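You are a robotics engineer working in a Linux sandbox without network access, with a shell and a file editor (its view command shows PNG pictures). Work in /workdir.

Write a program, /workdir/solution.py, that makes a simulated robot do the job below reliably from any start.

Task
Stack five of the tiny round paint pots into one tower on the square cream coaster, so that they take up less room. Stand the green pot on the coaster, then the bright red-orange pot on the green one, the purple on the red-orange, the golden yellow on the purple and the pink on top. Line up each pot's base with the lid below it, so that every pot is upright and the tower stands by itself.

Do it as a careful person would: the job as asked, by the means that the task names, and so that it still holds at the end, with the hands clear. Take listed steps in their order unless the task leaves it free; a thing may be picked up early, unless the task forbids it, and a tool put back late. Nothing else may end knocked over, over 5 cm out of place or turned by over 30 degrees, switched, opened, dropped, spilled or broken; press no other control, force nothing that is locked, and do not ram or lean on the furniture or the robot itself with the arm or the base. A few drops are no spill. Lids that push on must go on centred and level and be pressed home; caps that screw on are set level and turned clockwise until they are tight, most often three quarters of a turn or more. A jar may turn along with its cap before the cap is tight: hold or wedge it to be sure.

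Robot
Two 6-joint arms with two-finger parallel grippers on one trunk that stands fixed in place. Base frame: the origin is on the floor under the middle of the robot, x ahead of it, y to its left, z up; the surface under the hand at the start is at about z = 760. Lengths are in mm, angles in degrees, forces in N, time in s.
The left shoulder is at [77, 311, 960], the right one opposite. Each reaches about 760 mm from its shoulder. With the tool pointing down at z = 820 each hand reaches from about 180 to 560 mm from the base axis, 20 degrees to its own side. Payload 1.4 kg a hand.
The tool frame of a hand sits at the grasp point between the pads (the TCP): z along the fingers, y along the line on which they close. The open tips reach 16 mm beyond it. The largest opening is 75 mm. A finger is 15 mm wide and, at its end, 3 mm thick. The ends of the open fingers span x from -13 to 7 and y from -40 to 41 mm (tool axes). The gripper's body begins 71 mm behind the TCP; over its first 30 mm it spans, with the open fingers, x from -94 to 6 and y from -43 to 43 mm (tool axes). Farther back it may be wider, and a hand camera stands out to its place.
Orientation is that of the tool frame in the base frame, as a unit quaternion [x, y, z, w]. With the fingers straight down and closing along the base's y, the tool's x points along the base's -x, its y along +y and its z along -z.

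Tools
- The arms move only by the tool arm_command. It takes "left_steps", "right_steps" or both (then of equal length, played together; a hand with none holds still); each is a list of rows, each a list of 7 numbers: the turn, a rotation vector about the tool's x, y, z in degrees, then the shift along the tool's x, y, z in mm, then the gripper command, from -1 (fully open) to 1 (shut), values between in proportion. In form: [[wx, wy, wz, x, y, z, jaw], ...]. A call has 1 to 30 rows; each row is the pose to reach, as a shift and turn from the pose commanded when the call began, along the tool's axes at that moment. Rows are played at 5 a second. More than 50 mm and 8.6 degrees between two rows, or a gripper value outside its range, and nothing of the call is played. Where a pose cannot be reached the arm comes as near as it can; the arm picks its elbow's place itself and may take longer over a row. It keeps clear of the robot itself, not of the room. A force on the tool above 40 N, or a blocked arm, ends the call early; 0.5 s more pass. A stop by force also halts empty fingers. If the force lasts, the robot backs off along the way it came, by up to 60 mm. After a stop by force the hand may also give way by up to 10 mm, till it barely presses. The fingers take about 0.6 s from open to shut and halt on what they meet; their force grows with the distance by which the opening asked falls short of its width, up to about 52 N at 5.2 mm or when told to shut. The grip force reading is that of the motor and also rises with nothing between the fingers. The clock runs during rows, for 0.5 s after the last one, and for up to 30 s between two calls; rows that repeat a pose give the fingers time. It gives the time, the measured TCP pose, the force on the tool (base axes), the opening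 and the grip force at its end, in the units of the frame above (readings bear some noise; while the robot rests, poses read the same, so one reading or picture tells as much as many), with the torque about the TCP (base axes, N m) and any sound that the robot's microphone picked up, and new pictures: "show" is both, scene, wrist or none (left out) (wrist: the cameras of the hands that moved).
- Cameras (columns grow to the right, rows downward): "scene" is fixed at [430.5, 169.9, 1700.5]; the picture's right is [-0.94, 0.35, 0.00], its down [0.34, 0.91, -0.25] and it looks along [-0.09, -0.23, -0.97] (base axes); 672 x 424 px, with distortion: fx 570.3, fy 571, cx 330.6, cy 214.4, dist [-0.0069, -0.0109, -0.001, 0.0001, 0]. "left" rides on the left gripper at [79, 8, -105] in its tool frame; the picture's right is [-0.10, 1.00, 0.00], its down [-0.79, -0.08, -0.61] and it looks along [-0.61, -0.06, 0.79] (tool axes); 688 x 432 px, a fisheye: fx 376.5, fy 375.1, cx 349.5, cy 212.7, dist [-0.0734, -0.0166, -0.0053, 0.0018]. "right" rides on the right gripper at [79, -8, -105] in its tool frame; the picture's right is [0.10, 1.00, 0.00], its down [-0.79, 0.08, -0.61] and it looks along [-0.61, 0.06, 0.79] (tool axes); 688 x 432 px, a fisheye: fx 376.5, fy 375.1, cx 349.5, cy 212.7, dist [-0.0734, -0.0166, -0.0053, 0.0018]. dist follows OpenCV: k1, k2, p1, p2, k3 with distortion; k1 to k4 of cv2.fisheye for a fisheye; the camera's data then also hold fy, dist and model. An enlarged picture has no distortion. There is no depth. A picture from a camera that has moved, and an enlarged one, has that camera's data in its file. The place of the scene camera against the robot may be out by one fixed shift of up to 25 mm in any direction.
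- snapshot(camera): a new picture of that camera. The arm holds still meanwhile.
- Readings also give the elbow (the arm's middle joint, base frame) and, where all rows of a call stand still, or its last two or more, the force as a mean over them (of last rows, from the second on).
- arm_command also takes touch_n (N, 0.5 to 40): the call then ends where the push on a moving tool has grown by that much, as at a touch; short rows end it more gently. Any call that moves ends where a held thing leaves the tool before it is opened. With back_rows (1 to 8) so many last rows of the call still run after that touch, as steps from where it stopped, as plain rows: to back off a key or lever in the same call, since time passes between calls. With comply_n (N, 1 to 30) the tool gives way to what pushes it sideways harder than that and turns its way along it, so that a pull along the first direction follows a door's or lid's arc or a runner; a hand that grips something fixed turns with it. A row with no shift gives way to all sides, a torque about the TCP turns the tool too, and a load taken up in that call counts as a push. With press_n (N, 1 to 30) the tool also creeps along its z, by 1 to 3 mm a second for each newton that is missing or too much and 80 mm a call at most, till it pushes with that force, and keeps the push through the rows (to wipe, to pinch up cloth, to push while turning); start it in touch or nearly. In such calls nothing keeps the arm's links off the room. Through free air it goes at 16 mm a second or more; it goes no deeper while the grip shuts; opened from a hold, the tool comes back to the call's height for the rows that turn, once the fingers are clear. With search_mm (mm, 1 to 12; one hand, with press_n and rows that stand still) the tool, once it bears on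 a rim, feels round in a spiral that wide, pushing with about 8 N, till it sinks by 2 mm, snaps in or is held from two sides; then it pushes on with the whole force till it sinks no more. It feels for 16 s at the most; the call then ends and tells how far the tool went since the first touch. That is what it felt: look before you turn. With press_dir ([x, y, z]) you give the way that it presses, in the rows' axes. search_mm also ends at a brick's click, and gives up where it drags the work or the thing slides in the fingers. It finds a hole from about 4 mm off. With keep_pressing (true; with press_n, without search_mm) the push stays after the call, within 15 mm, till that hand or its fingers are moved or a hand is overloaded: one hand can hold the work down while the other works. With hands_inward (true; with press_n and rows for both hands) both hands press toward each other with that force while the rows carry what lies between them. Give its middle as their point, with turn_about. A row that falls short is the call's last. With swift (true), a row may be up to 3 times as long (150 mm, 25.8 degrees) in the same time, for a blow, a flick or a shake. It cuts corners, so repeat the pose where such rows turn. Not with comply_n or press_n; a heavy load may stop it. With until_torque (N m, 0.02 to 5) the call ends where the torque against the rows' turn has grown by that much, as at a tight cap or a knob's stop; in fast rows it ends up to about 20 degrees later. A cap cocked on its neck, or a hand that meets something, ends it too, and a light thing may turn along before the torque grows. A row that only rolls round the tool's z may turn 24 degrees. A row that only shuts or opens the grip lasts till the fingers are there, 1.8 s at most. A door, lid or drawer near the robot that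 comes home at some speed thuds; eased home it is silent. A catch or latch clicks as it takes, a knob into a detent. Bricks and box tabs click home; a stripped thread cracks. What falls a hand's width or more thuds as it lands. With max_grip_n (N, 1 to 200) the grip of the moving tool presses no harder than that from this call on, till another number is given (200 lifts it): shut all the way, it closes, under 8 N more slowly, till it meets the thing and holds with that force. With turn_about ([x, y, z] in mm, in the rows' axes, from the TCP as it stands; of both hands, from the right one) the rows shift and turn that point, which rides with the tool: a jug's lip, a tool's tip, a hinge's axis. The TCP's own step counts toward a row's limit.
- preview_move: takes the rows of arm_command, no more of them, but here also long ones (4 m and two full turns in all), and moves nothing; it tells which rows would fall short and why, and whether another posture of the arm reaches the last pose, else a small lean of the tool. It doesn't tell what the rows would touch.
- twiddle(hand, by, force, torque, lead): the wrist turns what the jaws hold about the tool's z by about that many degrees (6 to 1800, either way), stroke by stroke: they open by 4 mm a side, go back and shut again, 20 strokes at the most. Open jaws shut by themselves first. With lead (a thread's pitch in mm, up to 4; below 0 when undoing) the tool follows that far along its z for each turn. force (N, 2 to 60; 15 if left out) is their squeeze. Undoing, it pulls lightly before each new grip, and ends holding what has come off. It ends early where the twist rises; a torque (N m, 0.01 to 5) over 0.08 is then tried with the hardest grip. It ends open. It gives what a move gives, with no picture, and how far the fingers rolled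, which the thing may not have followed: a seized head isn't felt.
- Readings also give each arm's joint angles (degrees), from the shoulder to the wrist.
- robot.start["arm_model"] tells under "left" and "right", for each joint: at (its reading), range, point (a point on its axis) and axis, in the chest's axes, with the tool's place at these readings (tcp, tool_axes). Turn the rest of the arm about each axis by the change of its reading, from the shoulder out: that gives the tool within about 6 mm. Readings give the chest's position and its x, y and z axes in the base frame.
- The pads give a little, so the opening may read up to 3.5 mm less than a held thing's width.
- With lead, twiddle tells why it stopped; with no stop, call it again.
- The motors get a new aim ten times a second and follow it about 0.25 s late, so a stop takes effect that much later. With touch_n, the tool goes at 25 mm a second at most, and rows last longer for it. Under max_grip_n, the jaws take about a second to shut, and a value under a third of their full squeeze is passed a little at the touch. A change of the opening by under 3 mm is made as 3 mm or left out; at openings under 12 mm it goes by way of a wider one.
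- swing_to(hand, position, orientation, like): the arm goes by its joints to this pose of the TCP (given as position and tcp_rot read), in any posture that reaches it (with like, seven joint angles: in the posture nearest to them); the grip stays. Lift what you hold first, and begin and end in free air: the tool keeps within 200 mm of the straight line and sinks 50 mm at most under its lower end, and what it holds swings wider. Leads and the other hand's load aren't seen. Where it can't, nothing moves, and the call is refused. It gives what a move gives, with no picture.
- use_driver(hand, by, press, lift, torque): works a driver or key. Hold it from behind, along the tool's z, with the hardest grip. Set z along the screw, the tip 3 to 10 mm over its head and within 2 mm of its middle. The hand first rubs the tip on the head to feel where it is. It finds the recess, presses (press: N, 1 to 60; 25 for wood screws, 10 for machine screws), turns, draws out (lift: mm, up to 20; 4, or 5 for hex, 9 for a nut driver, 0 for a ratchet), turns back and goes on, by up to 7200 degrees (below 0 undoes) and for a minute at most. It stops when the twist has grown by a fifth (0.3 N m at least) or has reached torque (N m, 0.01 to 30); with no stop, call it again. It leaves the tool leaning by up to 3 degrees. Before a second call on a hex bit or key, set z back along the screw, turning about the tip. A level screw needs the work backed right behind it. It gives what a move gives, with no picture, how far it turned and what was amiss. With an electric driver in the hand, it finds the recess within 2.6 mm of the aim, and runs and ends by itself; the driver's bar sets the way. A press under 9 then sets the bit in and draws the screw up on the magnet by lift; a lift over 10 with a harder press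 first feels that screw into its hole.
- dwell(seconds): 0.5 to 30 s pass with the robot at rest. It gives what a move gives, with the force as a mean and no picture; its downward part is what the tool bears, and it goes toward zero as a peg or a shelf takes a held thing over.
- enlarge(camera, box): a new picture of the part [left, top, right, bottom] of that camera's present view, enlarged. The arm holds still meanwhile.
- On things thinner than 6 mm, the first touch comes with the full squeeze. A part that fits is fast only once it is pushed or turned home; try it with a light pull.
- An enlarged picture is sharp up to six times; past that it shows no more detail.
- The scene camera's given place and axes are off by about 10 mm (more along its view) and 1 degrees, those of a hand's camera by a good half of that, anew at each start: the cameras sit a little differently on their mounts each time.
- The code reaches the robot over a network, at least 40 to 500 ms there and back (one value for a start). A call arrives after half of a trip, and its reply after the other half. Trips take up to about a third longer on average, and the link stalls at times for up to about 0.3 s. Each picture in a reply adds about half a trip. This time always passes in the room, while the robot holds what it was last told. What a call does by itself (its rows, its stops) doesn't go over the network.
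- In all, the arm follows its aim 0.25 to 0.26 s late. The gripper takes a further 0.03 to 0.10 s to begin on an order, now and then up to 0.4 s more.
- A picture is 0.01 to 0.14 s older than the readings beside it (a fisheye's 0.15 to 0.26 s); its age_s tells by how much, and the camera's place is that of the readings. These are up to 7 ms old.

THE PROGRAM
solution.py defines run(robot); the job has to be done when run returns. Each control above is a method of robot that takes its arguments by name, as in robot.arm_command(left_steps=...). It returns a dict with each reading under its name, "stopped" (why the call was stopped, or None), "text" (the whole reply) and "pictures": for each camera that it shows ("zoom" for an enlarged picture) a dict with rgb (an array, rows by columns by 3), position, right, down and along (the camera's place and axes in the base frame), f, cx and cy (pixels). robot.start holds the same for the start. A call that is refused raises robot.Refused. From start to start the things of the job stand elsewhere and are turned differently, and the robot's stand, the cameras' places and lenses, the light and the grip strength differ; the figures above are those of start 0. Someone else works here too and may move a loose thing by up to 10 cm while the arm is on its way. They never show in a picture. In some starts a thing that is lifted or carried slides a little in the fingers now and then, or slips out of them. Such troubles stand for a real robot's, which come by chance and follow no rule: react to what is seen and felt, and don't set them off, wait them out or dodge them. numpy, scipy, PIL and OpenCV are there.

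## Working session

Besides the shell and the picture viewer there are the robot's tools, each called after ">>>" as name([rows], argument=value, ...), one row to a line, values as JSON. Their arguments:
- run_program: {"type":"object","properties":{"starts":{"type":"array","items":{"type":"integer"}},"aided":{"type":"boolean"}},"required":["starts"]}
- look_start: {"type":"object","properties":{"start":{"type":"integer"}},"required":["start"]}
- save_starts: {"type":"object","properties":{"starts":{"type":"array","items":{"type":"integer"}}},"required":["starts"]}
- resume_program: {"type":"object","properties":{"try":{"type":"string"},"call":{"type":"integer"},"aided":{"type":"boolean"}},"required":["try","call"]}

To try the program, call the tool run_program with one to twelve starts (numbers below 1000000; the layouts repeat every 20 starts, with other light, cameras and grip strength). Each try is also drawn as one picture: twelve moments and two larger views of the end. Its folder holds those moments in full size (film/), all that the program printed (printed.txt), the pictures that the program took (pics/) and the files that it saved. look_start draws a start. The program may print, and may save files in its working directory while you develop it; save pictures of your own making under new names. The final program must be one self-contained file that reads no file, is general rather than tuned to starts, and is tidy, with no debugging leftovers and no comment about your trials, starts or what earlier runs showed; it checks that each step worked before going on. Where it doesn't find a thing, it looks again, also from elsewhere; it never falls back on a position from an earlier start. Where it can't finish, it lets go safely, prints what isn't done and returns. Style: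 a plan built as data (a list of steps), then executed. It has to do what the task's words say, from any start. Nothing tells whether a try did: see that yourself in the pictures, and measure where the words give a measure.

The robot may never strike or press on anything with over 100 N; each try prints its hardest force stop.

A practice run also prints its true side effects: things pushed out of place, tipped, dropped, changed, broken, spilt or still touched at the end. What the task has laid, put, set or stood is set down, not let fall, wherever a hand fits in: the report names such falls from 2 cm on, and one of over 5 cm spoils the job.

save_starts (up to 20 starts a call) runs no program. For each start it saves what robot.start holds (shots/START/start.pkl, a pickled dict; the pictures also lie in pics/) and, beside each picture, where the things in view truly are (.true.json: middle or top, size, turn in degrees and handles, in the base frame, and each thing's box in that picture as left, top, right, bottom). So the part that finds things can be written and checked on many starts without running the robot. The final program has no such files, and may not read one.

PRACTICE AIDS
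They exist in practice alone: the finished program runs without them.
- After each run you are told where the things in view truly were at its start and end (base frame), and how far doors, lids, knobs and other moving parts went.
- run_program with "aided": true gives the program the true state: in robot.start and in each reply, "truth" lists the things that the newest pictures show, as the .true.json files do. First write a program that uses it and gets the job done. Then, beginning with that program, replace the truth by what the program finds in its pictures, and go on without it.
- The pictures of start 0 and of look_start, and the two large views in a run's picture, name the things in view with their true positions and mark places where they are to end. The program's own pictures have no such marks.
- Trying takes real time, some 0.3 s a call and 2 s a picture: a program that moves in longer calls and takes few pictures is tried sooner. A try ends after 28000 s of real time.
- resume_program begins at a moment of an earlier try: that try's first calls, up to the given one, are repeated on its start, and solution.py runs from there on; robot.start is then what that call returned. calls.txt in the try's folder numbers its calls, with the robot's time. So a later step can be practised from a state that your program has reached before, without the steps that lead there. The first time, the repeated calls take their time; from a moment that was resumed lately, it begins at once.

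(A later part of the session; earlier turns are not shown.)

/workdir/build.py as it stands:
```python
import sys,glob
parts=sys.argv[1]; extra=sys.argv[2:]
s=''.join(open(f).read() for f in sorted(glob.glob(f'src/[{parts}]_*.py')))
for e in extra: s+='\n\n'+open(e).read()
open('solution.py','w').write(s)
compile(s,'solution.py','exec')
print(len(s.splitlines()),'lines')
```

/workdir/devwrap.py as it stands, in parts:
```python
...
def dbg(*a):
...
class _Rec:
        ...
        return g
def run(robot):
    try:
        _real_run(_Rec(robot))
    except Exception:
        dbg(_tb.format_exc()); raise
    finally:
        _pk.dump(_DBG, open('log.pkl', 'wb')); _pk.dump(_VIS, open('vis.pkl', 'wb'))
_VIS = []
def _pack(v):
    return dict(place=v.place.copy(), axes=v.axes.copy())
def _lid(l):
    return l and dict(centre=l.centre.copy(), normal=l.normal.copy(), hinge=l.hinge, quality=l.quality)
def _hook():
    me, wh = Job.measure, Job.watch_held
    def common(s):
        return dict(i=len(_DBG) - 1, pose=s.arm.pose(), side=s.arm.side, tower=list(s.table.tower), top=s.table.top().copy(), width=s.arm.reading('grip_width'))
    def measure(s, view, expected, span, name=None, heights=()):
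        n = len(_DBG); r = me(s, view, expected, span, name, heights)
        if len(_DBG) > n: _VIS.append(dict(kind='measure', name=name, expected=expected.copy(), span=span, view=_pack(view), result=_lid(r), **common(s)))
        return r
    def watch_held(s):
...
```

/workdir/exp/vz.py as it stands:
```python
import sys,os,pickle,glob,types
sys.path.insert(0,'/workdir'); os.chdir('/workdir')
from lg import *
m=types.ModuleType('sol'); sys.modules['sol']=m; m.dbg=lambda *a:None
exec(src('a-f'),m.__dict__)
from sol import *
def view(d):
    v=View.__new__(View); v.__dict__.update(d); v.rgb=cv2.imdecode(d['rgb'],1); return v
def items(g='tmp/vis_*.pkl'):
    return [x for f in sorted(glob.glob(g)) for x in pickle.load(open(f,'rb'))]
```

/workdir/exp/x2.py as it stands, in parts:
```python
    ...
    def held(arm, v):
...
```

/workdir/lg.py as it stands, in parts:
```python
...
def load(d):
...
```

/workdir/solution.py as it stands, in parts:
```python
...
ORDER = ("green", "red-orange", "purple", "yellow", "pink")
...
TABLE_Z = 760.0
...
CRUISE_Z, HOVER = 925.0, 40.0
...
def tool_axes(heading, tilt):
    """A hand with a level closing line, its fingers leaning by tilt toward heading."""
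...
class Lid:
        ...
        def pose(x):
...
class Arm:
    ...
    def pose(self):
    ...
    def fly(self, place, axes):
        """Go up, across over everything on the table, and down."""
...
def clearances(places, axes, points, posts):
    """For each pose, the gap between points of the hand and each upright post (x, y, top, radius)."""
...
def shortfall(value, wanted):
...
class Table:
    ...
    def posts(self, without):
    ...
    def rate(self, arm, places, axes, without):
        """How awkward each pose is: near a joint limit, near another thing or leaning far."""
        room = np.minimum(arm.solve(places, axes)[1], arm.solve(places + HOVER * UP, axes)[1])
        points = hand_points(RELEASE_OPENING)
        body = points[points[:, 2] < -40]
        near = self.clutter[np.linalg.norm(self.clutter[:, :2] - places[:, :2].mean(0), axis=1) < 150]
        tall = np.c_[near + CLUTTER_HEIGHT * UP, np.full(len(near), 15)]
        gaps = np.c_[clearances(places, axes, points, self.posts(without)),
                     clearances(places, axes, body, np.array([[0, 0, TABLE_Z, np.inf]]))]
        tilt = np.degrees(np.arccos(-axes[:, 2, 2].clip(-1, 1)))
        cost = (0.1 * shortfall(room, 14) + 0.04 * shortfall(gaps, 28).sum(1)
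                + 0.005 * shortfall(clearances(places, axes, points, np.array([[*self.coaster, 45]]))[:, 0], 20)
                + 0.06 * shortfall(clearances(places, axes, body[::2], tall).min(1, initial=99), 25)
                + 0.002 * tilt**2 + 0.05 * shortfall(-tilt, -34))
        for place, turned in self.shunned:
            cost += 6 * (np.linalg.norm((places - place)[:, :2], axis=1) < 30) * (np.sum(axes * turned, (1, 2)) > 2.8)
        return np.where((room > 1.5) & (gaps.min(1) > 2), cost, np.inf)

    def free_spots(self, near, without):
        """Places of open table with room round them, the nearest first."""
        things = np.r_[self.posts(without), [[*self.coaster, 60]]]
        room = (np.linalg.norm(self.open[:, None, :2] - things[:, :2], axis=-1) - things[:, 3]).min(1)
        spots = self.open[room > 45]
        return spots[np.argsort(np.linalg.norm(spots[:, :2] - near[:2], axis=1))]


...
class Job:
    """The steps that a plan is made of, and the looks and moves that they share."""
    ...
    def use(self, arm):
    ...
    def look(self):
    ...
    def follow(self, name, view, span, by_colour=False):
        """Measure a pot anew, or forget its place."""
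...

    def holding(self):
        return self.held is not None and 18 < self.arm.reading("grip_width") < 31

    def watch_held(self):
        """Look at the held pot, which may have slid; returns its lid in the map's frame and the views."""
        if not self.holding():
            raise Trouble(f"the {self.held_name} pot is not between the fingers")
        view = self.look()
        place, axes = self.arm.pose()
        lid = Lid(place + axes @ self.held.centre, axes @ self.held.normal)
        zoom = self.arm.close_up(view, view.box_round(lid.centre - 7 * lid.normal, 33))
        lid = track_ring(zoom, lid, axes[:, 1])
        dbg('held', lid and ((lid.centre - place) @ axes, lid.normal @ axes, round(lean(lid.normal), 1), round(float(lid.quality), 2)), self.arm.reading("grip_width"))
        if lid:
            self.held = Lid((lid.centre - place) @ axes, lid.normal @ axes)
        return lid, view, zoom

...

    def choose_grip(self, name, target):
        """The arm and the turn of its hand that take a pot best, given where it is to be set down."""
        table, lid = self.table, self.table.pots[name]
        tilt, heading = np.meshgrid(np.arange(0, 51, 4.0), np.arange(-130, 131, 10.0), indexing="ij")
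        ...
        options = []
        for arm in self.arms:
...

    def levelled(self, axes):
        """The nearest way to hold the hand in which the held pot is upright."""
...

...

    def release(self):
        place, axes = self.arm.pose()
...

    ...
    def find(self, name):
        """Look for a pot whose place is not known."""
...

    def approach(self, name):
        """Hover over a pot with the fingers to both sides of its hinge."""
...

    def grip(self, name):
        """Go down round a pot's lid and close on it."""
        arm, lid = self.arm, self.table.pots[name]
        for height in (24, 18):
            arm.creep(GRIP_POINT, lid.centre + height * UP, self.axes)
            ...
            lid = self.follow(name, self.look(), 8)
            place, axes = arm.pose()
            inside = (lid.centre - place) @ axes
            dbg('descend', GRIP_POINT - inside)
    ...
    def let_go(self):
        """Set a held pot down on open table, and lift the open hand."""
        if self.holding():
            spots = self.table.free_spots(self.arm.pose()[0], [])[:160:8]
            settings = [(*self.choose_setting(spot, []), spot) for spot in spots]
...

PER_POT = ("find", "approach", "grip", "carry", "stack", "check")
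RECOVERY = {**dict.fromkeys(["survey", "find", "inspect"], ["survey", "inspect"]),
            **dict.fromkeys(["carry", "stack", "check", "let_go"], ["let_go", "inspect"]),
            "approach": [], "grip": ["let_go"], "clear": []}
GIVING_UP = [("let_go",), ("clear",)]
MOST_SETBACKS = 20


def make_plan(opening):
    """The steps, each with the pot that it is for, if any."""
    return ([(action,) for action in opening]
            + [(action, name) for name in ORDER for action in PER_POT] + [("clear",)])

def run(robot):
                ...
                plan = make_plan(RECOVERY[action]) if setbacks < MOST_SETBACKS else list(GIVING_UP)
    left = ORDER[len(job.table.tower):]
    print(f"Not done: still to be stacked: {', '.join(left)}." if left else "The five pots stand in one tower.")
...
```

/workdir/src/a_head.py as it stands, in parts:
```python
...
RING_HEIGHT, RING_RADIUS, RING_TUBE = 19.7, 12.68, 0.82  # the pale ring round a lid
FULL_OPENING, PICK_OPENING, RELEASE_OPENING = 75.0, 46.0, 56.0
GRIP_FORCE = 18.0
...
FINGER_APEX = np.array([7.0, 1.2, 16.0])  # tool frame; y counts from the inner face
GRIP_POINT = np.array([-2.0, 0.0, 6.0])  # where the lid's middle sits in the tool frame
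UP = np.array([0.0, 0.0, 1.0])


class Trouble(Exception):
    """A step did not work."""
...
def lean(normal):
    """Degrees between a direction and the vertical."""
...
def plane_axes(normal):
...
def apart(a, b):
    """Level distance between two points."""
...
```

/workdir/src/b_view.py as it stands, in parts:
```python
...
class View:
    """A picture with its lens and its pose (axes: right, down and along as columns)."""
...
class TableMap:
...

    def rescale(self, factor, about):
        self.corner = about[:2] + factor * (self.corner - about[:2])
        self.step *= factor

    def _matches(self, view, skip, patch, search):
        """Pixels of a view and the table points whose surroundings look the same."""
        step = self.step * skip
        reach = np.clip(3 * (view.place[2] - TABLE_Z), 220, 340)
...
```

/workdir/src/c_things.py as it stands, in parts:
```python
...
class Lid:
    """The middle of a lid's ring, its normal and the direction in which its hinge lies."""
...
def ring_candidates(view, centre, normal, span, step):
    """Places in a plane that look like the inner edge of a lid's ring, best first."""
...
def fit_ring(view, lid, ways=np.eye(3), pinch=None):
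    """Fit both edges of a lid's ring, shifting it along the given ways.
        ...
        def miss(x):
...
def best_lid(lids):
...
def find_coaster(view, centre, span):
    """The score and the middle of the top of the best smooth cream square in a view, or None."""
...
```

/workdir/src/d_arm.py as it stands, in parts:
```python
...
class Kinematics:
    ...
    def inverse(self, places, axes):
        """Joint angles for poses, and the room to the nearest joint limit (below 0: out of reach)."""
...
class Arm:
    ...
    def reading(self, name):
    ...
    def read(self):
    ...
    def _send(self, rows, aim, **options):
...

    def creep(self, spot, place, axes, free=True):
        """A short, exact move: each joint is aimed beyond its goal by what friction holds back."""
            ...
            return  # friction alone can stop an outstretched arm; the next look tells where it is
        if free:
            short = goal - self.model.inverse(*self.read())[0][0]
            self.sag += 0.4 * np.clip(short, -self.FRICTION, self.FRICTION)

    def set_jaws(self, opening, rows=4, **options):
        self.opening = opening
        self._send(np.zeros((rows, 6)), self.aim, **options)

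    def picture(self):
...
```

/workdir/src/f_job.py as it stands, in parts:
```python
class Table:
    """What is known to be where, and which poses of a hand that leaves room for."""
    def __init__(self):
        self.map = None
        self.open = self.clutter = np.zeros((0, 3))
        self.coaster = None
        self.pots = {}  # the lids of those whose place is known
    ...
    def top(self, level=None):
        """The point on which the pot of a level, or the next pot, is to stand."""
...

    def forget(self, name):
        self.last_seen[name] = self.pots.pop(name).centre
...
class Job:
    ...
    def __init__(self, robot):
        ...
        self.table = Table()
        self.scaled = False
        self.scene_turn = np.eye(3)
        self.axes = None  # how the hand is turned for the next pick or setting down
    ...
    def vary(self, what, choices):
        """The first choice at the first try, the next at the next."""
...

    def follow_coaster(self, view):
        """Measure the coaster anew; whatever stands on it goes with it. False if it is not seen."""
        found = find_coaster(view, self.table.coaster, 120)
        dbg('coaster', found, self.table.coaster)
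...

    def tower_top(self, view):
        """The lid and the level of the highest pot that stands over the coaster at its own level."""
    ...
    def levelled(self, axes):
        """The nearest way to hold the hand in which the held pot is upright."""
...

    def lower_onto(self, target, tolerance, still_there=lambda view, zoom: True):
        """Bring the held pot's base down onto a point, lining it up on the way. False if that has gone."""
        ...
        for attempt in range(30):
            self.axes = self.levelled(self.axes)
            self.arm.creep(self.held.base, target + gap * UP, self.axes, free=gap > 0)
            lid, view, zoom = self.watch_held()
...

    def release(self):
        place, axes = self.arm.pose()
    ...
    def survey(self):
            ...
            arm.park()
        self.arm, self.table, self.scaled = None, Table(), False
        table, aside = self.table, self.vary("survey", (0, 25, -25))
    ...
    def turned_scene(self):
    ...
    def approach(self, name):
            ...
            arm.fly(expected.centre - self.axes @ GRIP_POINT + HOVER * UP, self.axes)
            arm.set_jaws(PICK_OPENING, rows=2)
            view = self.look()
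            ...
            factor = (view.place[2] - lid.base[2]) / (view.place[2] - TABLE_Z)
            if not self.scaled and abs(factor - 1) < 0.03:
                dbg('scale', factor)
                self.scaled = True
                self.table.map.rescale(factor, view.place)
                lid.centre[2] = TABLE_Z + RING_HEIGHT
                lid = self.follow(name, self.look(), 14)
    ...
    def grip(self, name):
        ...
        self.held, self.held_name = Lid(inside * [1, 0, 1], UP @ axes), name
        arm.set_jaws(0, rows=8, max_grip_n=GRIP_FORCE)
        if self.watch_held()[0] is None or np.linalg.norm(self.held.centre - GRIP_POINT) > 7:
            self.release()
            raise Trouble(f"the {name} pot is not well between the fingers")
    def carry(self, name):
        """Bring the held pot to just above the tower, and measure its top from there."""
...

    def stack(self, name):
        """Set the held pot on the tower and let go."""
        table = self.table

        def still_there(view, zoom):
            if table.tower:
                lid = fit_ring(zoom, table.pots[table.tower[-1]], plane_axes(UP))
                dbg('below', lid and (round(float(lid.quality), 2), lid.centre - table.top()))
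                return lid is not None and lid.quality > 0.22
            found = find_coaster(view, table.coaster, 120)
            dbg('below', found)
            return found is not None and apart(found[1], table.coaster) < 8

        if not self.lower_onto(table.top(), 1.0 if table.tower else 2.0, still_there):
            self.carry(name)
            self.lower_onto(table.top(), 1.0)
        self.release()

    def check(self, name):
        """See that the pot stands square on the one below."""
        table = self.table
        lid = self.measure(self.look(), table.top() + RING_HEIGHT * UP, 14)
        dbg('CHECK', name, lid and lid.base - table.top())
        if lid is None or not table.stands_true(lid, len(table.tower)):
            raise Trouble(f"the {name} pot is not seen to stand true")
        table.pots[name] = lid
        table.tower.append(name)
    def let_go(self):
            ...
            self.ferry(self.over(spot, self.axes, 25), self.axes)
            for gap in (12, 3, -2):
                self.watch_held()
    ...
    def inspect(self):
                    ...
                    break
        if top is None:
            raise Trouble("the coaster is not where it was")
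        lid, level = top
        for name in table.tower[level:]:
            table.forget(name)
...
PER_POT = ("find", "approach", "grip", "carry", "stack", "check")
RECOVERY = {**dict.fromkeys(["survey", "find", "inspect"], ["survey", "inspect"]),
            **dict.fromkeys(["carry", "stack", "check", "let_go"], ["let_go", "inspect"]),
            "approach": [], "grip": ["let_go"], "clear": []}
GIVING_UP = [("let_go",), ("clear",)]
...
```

```bash
cd /workdir; cat lg.py; cat > exp/b1.py <<'E'
from vz import *
for d in sorted(glob.glob('runs/'+sys.argv[1])):
    L=load(d); V=pickle.load(open(d+'/vis.pkl','rb')); print(d)
    for k,x in enumerate(V):
        if x['kind']=='held' and x['tower'] and x['result']:
            base=x['result']['centre']-RING_HEIGHT*x['result']['normal']; miss=base-x['top']
            if np.hypot(*miss[:2])<5 and miss[2]<8:
                z=View(L[x['i']][2]['pictures']['zoom']); z.place,z.axes=x['view']['place'],x['view']['axes']
                lo=fit_ring(z,Lid(x['top']-0.3*UP,UP),plane_axes(UP))
                print(x['i'],x['name'][:5],f"tilt {lean(-x['pose'][1][:,2]):2.0f}",miss.round(1),lo and (round(float(lo.quality),2),(lo.centre-x['top'])[:2].round(1)))
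E
cd exp; python3 b1.py '015_start2[289]'
```

```text
import pickle,glob,cv2,numpy as np,time
from mont import mont
np.set_printoptions(precision=2,suppress=True,linewidth=200)
def src(parts='a-z'):
    return ''.join(open(f).read() for f in sorted(glob.glob(f'src/[{parts}]_*.py')))
class Pic(dict):
    def __getitem__(s,k):
        v=dict.__getitem__(s,k)
        return cv2.imdecode(v,1) if k=='rgb' else v
def load(d):
    L=pickle.load(open(d+'/log.pkl','rb'))
    for n,k,o in L: o['pictures']={c:Pic(p) for c,p in o['pictures'].items()}
    return L
def bgr(L,i):
    return list(L[i][2]['pictures'].values())[-1]['rgb'][...,::-1].copy()
runs/015_start22
100 red-o tilt 35 [0.2 0.1 4.7] (0.55, array([ 0.2, -0. ]))
103 red-o tilt 35 [2.  1.6 0.2] (0.54, array([ 0.2, -0.1]))
106 red-o tilt 35 [1.8 1.4 4.8] (0.6, array([0.2, 0. ]))
109 red-o tilt 34 [-1.7  0.2 -0.1] (0.47, array([ 0. , -0.2]))
112 red-o tilt 35 [-0.4  0.3  7. ] (0.59, array([0.1, 0.1]))
115 red-o tilt 35 [ 0.8 -0.3 -0.2] (0.48, array([-0.2, -0.2]))
145 purpl tilt 27 [-2.   1.5  1. ] (0.6, array([ 0.1, -0.1]))
148 purpl tilt 27 [-1.7  0.6  1.4] (0.6, array([ 0. , -0.1]))
151 purpl tilt 28 [ 0.3 -0.5  6.4] (0.67, array([ 0.1, -0.1]))
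154 purpl tilt 28 [ 2.  -1.9 -0.4] (0.25, array([-0.2,  0.6]))
157 purpl tilt 28 [-1.   0.1  0.7] (0.23, array([-0.1,  0.1]))
160 purpl tilt 28 [ 1.1 -1.4  1. ] (0.25, array([0.1, 0.2]))
163 purpl tilt 27 [-1.1  0.3  4.4] (0.27, array([0.3, 0.1]))
166 purpl tilt 28 [ 0.9 -0.8  3.6] (0.25, array([-0.3,  0.2]))
169 purpl tilt 28 [ 1.5 -1.5  0.1] (0.24, array([-0.1,  0.1]))
175 purpl tilt 28 [ 0.  -0.3  2.2] (0.26, array([0.1, 0.1]))
178 purpl tilt 28 [ 0.3 -0.8 -0.4] (0.26, array([ 0. , -0.1]))
209 yello tilt 28 [-0.1 -1.  -0.5] (0.55, array([-0.1,  0.1]))
243 pink tilt 27 [-0.2 -2.6  6.7] (0.19, array([ 0.5, -0.3]))
249 pink tilt 28 [-0.5 -0.2  5.7] (0.18, array([ 0.6, -0.3]))
259 pink tilt 28 [-0.3 -0.1  7.6] (0.12, array([-0.2, -0.3]))
262 pink tilt 28 [0.8 0.6 1.7] (0.55, array([-0.4, -0.3]))
265 pink tilt 28 [ 2.3  1.  -0.7] (0.49, array([ 0. , -0.1]))
268 pink tilt 28 [ 0.8 -0.2  4.7] (0.59, array([-0. , -0.1]))
271 pink tilt 28 [ 0.8 -0.1  1.5] (0.57, array([-0.2, -0.1]))
274 pink tilt 28 [ 0.6 -0.2  0.3] (0.57, array([-0. , -0.1]))
runs/015_start28
99 red-o tilt 37 [-1.1 -0.1  4.9] (0.46, array([0.1, 0.1]))
102 red-o tilt 37 [0.1 0.2 0.8] (0.19, array([-1.1, -0.1]))
144 purpl tilt 12 [ 0.9 -0.1  8. ] (0.52, array([-0.1, -0. ]))
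147 purpl tilt 13 [ 1.5 -0.6 -0.1] (0.5, array([-0.1, -0.1]))
150 purpl tilt 12 [0.1 0.9 4.7] (0.51, array([-0. , -0.2]))
153 purpl tilt 13 [ 1.   0.7 -0.3] (0.48, array([ 0.5, -0.3]))
187 yello tilt  0 [-0.7  0.8  4.4] (0.43, array([-0.2, -0.2]))
190 yello tilt  0 [0.8 0.1 0.5] (0.45, array([ 0.2, -0.2]))
225 pink tilt 35 [ 0.2 -0.1  4.6] (0.59, array([-0. , -0.1]))
228 pink tilt 35 [ 1.4 -0.4 -0.5] (0.52, array([ 0.1, -0.1]))
231 pink tilt 35 [0.2 0.5 4.3] (0.57, array([ 0.5, -0.2]))
234 pink tilt 35 [ 0.1 -0.1  0.7] (0.59, array([ 0.2, -0.3]))
runs/015_start29
105 red-o tilt 20 [-1.3 -1.8  4.4] (0.52, array([-0.1, -0.1]))
108 red-o tilt 20 [3.8 1.  5.8] (0.15, array([ 0.4, -0. ]))
111 red-o tilt 20 [-2.3 -1.6  3.9] (0.5, array([-0.1, -0.1]))
114 red-o tilt 20 [2.3 0.6 6.5] (0.53, array([-0. , -0.1]))
117 red-o tilt 20 [-0.  -0.3  6.2] (0.55, array([-0.1, -0.1]))
120 red-o tilt 20 [-1.2  0.1 -0.5] (0.51, array([-0. ,  0.1]))
148 purpl tilt  3 [-0.3 -0.1  6.5] (0.36, array([ 0.3, -0.1]))
151 purpl tilt  3 [0.8 0.3 1.8] (0.36, array([ 0.4, -0.1]))
154 purpl tilt  3 [1.2 0.4 1.8] (0.26, array([0.6, 0.5]))
157 purpl tilt  4 [2.5 1.4 6.9] (0.2, array([-0.4, -0. ]))
160 purpl tilt  3 [-2.  -0.2  4.7] (0.17, array([ 0.4, -0.1]))
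163 purpl tilt  4 [3.3 1.4 6.9] (0.2, array([ 0.5, -0.2]))
166 purpl tilt  3 [-1.1 -0.2  4.2] (0.16, array([ 0.5, -0.2]))
176 purpl tilt  3 [-0.7 -1.1  4.2] (0.38, array([ 0.4, -0. ]))
179 purpl tilt  3 [ 1.  -0.4  1.9] (0.38, array([ 0.1, -0.1]))
182 purpl tilt  3 [0.8 0.3 1.8] (0.41, array([-0.1,  0.6]))
185 purpl tilt  3 [1.  0.4 1.7] (0.41, array([0.1, 0.7]))
188 purpl tilt  3 [1.1 0.5 1.6] (0.38, array([0.1, 0.8]))
230 purpl tilt  0 [-1.4 -0.1  5.4] (0.18, array([0. , 0.4]))
233 purpl tilt  1 [1.  0.6 4.2] (0.52, array([ 0. , -0.1]))
236 purpl tilt  1 [-0.7  0.1 -0.5] (0.48, array([-0.4, -0.4]))
264 yello tilt  0 [-1.  -0.9  4.7] (0.48, array([-0.1, -0.1]))
267 yello tilt  1 [0.9 0.2 0.3] (0.43, array([-0.1,  0.3]))
299 pink tilt  1 [0.3 0.3 3.9] (0.43, array([0.1, 0.2]))
302 pink tilt  1 [-0.5 -0.8  1. ] (0.42, array([-0.2, -0.1]))
305 pink tilt  2 [1.1 0.1 0.4] (0.33, array([0.8, 0.4]))
```

```bash
cd /workdir; rm -rf src_old3; cp -r src src_old3; python3 - <<'E'
import re
def sub(f,a,b,n=1):
    s=open(f).read(); assert s.count(a)==n,(f,a,s.count(a)); open(f,'w').write(s.replace(a,b))
def block(f,start,end,new):
    s=open(f).read(); i=s.index(start); j=s.index(end,i); open(f,'w').write(s[:i]+new+s[j:])
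D='src/d_arm.py'; F='src/f_job.py'; A='src/a_head.py'
sub(A,'''GRIP_POINT = np.array([-2.0, 0.0, 6.0])  # where the lid's middle sits in the tool frame
''','''GRIP_POINT = np.array([-2.0, 0.0, 6.0])  # where the lid's middle sits in the tool frame
TIP_POINT = np.array([-5.0, 0.0, 11.0])  # and where it sits when the arm is at full stretch
''')
sub(D,"def creep(self, spot, place, axes, free=True):","def creep(self, spot, place, axes):")
sub(D,'''        if free:
            short = goal - self.model.inverse(*self.read())[0][0]
            self.sag += 0.4 * np.clip(short, -self.FRICTION, self.FRICTION)
''','''        short = goal - self.model.inverse(*self.read())[0][0]
        self.sag += 0.4 * np.clip(short, -self.FRICTION, self.FRICTION)
''')
sub(D,'''    def set_jaws(self, opening, rows=4, **options):
        self.opening = opening
        self._send(np.zeros((rows, 6)), self.aim, **options)
''','''    def set_jaws(self, opening, **options):
        self.opening = opening
        self._send(np.zeros((1, 6)), self.aim, **options)
''')
sub(F,'''    def forget(self, name):''','''    def rescale(self, factor, about):
        self.map.rescale(factor, about)
        for points in (self.open, self.clutter, self.coaster, *(lid.centre for lid in self.pots.values())):
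            points[..., :2] = about[:2] + factor * (points[..., :2] - about[:2])
        self.to_scale = True

    def forget(self, name):''')
sub(F,'''        self.map = None
''','''        self.map = None
        self.to_scale = False
''')
sub(F,'''        self.scaled = False
        self.scene_turn''','''        self.scene_turn''')
sub(F,"self.arm, self.table, self.scaled = None, Table(), False","self.arm, self.table = None, Table()")
block(F,"    def lower_onto(","    def release(","")
sub(F,'''    def tower_top(self, view):''','''    def follow_top(self, view, zoom):
        """Measure anew what the held pot is coming down on. False if it is not seen there."""
        table = self.table
        if not table.tower:
            found = find_coaster(view, table.coaster, 30)
            dbg('below', found)
            return found is not None and apart(found[1], table.coaster) < 8
        was = table.pots[table.tower[-1]]
        places = [was.centre, *(place for _, place in ring_candidates(zoom, was.centre, UP, 6, 0.35)[:2])]
        lid = best_lid(fit_ring(zoom, Lid(place, UP, was.hinge), plane_axes(UP)) for place in places)
        dbg('below', lid and (round(float(lid.quality), 2), lid.centre - was.centre))
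        if lid is None or lid.quality < 0.32 or apart(lid.centre, was.centre) > 6:
            return False
        table.pots[table.tower[-1]] = lid
        return True

    def tower_top(self, view):''')
block(F,"    def stack(self, name):","    def check(",'''    def stack(self, name):
        """Line the held pot up with what is below it, lower it and let go."""
        table, gap, unseen = self.table, 14.0, 0
        for attempt in range(30):
            self.axes = self.levelled(self.axes)
            self.arm.creep(self.held.base, table.top() + gap * UP, self.axes)
            lid, view, zoom = self.watch_held()
            if lid is None or (gap < 10 and not self.follow_top(view, zoom)):
                gap, unseen = 14.0, unseen + 1
                if unseen > 3:
                    break
                self.carry(name)
                continue
            miss = lid.base - table.top()
            dbg('lower', gap, miss, self.arm.reading('wrist_force'))
            off = np.hypot(*miss[:2]) - (1.0 if table.tower else 2.0) - 0.06 * attempt
            if lean(lid.normal) > 9 or off > (1.5 if gap > 10 else 4):
                gap = 14.0
            elif gap < 10 and off < 0 and miss[2] < 2.5:
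                self.release()
                return
            else:
                gap = 1.5 if gap < 10 and off < 0.8 and miss[2] > 0.7 else 5.0
        raise Trouble(f"the {name} pot could not be lined up")

''')
sub(F,"arm.set_jaws(PICK_OPENING, rows=2)","arm.set_jaws(PICK_OPENING)")
sub(F,"arm.set_jaws(0, rows=8, max_grip_n=GRIP_FORCE)","arm.set_jaws(0, max_grip_n=GRIP_FORCE)")
sub(F,'''        if self.watch_held()[0] is None or np.linalg.norm(self.held.centre - GRIP_POINT) > 7:
''','''        slack = self.vary(name, (4.5, 5.5, 7, 7))
        if self.watch_held()[0] is None or np.linalg.norm((self.held.centre - GRIP_POINT)[::2]) > slack:
''')
sub(F,'''            if not self.scaled and abs(factor - 1) < 0.03:
                dbg('scale', factor)
                self.scaled = True
                self.table.map.rescale(factor, view.place)
''','''            if not self.table.to_scale and abs(factor - 1) < 0.07 and apart(lid.centre, self.table.coaster) > 47:
                dbg('scale', factor)
                self.table.rescale(factor, view.place)  # the ring's size is known better than the scene camera's height
''')
sub(F,"for gap in (12, 3, -2):","for gap in (12, 4, 1):")
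sub(F,"self.axes, free=gap > 0)","self.axes)")
sub(F,'''        if top is None:
            raise Trouble("the coaster is not where it was")
''','''        if top is None:
            any(self.follow_coaster(view, 300) for view in self.turned_scene())
            raise Trouble("the coaster is not where it was")
''')
sub(F,"def follow_coaster(self, view):","def follow_coaster(self, view, span=120):")
sub(F,"found = find_coaster(view, self.table.coaster, 120)","found = find_coaster(view, self.table.coaster, span)")
sub(F,'''RECOVERY = {**dict.fromkeys(["survey", "find", "inspect"], ["survey", "inspect"]),
            **dict.fromkeys(["carry", "stack", "check", "let_go"], ["let_go", "inspect"]),
            "approach": [], "grip": ["let_go"], "clear": []}''','''RECOVERY = {"survey": ["survey"], "approach": [], "grip": ["let_go"], "clear": [],
            **dict.fromkeys(["find", "inspect"], ["inspect"]),
            **dict.fromkeys(["fetch", "carry", "stack", "check", "let_go"], ["let_go", "inspect"])}''')
E
python3 build.py a-f devwrap.py
```

```text
1346 lines
```

```bash
cd /workdir; cat > ed.py <<'E'
def sub(f,a,b,n=1):
    s=open(f).read(); assert s.count(a)==n,(f,a,s.count(a)); open(f,'w').write(s.replace(a,b))
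def block(f,start,end,new):
    s=open(f).read(); i=s.index(start); j=s.index(end,i); open(f,'w').write(s[:i]+new+s[j:])
A,B,C,D,R,F=['src/'+n+'.py' for n in('a_head','b_view','c_things','d_arm','e_room','f_job')]
E
python3 - <<'E'
from ed import *
block(F,"    def choose_grip(","    def levelled(",'''    def choose_grip(self, name, far=False):
        """The arm and the turn of its hand that take a pot best, or None.

        A far grip leans too much for the camera to see the lid, so it serves only to fetch a pot.
        """
        table, lid = self.table, self.table.pots[name]
        tilts, spot = (np.arange(36, 57, 2.0), TIP_POINT) if far else (np.arange(0, 41, 4.0), GRIP_POINT)
        tilt, heading = np.meshgrid(tilts, np.arange(-130, 131, 10.0), indexing="ij")
        axes = tool_axes(heading.ravel(), tilt.ravel())
        off_hinge = np.degrees(np.arccos(np.abs(axes[:, :, 1] @ lid.hinge).clip(0, 1)))
        below = [other for other in table.tower if apart(table.pots[other].centre, lid.centre) < 15]
        options = []
        for arm in self.arms:
            cost = table.rate(arm, lid.centre - axes @ spot, axes, [name, *below]) + 0.01 * shortfall(off_hinge, 75)
            if not far:
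                placing = table.rate(arm, table.top() + RING_HEIGHT * UP - axes @ spot, axes, [name, *table.tower])
                cost += np.repeat(placing.reshape(tilt.shape).min(1).clip(0, 200), tilt.shape[1])
            options.append((cost.min() + (arm is not self.arm), arm, cost.argmin()))
        cost, arm, best = min(options, key=lambda option: option[0])
        dbg('grip', name, far, [(round(c, 1), a.side, tilt.ravel()[i], heading.ravel()[i], round(off_hinge[i])) for c, a, i in options])
        return (arm, axes[best]) if cost < np.inf else None

''')
block(F,"    def approach(self, name):","            arm.set_jaws(PICK_OPENING)",'''    def fetch(self, name):
        """Bring a pot nearer if only the fingertips of an outstretched arm can reach it."""
        if self.choose_grip(name):
            return
        self.approach(name, far=True)
        lid = self.table.pots[name]
        for height in (35, 12, 2, 0, 0, 0):
            self.arm.creep(TIP_POINT, lid.centre + height * UP, self.axes)
            self.look()
            dbg('far', self.in_hand(lid).centre - TIP_POINT, self.arm.reading('wrist_force'))
            if np.linalg.norm(self.in_hand(lid).centre - TIP_POINT) < 2.5:
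                break
        self.close_on(name)
        self.let_go()
        self.find(name)

    def approach(self, name, far=False):
        """Hover over a pot with the fingers to both sides of its hinge."""
        for _ in range(3):
            expected, grip = self.table.pots[name], self.choose_grip(name, far)
            if grip is None:
                raise Trouble(f"no hand can take the {name} pot")
            arm, self.axes = grip
            self.use(arm)
            arm.fly(expected.centre - self.axes @ GRIP_POINT + (65 if far else HOVER) * UP, self.axes)
''')
block(F,"            place, axes = arm.pose()\n            inside =","        slack = self.vary",'''            miss = self.in_hand(self.follow(name, self.look(), 8)).centre - GRIP_POINT
            dbg('descend', miss)
            if np.all(np.abs(miss) < np.array([2.0, 1.3, 2.0]) * (1 + 0.1 * attempt)):
                break
        else:
            raise Trouble(f"the fingers do not get round the {name} pot")
        self.close_on(name)
''')
block(F,"        arm, lid = self.arm, self.table.pots[name]\n        for height in (24, 18)","            miss = self.in_hand(self.follow",'''        pots = self.table.pots
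        for height in (24, 18):
            self.arm.creep(GRIP_POINT, pots[name].centre + height * UP, self.axes)
        self.follow(name, self.look(), 10)
        for attempt in range(10):
            self.arm.creep(GRIP_POINT, pots[name].centre, self.axes)
''')
sub(F,'''    def release(self):''','''    def close_on(self, name):
        self.held, self.held_name = self.in_hand(self.table.pots.pop(name)), name
        self.held.centre[1] = 0
        self.arm.set_jaws(0, max_grip_n=GRIP_FORCE)

    def release(self):''')
sub(F,'''    def holding(self):''','''    def in_hand(self, lid):
        place, axes = self.arm.pose()
        return Lid((lid.centre - place) @ axes, lid.normal @ axes)

    def holding(self):''')
sub(F,"self.held = Lid((lid.centre - place) @ axes, lid.normal @ axes)","self.held = self.in_hand(lid)")
sub(F,"clearances(places, axes, body, np.array([[0, 0, TABLE_Z, np.inf]]))]","clearances(places, axes, body, np.array([[0, 0, TABLE_Z, np.inf], [*self.coaster, 50]]))]")
sub(F,"spots = self.table.free_spots(self.arm.pose()[0], [])[:160:8]","spots = [spot for spot in self.table.free_spots(self.arm.pose()[0]) if apart(spot, self.arm.base) < 610][:240:8]")
sub(F,"def free_spots(self, near, without):","def free_spots(self, near):")
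sub(F,"things = np.r_[self.posts(without), [[*self.coaster, 60]]]","things = np.r_[self.posts([]), [[*self.coaster, 60]]]")
sub(F,'PER_POT = ("find", "approach"','PER_POT = ("find", "fetch", "approach"')
block(F,"MOST_SETBACKS = 20","\n\n\ndef make_plan","MOST_SETBACKS, MOST_REPEATS = 24, 6")
block(F,"def run(robot):","    left = ORDER",'''def run(robot):
    job = Job(robot)
    plan, setbacks, trying = make_plan(["survey"]), [], True
    while plan:
        action, *pots = plan.pop(0)
        if any(name in job.table.tower for name in pots):
            continue
        dbg('STEP', action, pots)
        try:
            getattr(job, action)(*pots)
        except (Trouble, robot.Refused) as trouble:
            dbg('TROUBLE', trouble)
            setbacks.append(f"Setback at '{action}': {trouble}.")
            print(setbacks[-1])
            if job.arm:
                job.table.shunned.append(job.arm.pose())
            if trying:
                trying = len(setbacks) < MOST_SETBACKS and setbacks.count(setbacks[-1]) < MOST_REPEATS
                plan = make_plan(RECOVERY[action]) if trying else list(GIVING_UP)
''')
E
python3 build.py a-f devwrap.py; sed -n '/def grip/,/def carry/p' solution.py
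```

```text
1372 lines
    def grip(self, name):
        """Go down round a pot's lid and close on it."""
        pots = self.table.pots
        for height in (24, 18):
            self.arm.creep(GRIP_POINT, pots[name].centre + height * UP, self.axes)
        self.follow(name, self.look(), 10)
        for attempt in range(10):
            self.arm.creep(GRIP_POINT, pots[name].centre, self.axes)
            miss = self.in_hand(self.follow(name, self.look(), 8)).centre - GRIP_POINT
            dbg('descend', miss)
            if np.all(np.abs(miss) < np.array([2.0, 1.3, 2.0]) * (1 + 0.1 * attempt)):
                break
        else:
            raise Trouble(f"the fingers do not get round the {name} pot")
        self.close_on(name)
        slack = self.vary(name, (4.5, 5.5, 7, 7))
        if self.watch_held()[0] is None or np.linalg.norm((self.held.centre - GRIP_POINT)[::2]) > slack:
            self.release()
            raise Trouble(f"the {name} pot is not well between the fingers")

    def carry(self, name):
```

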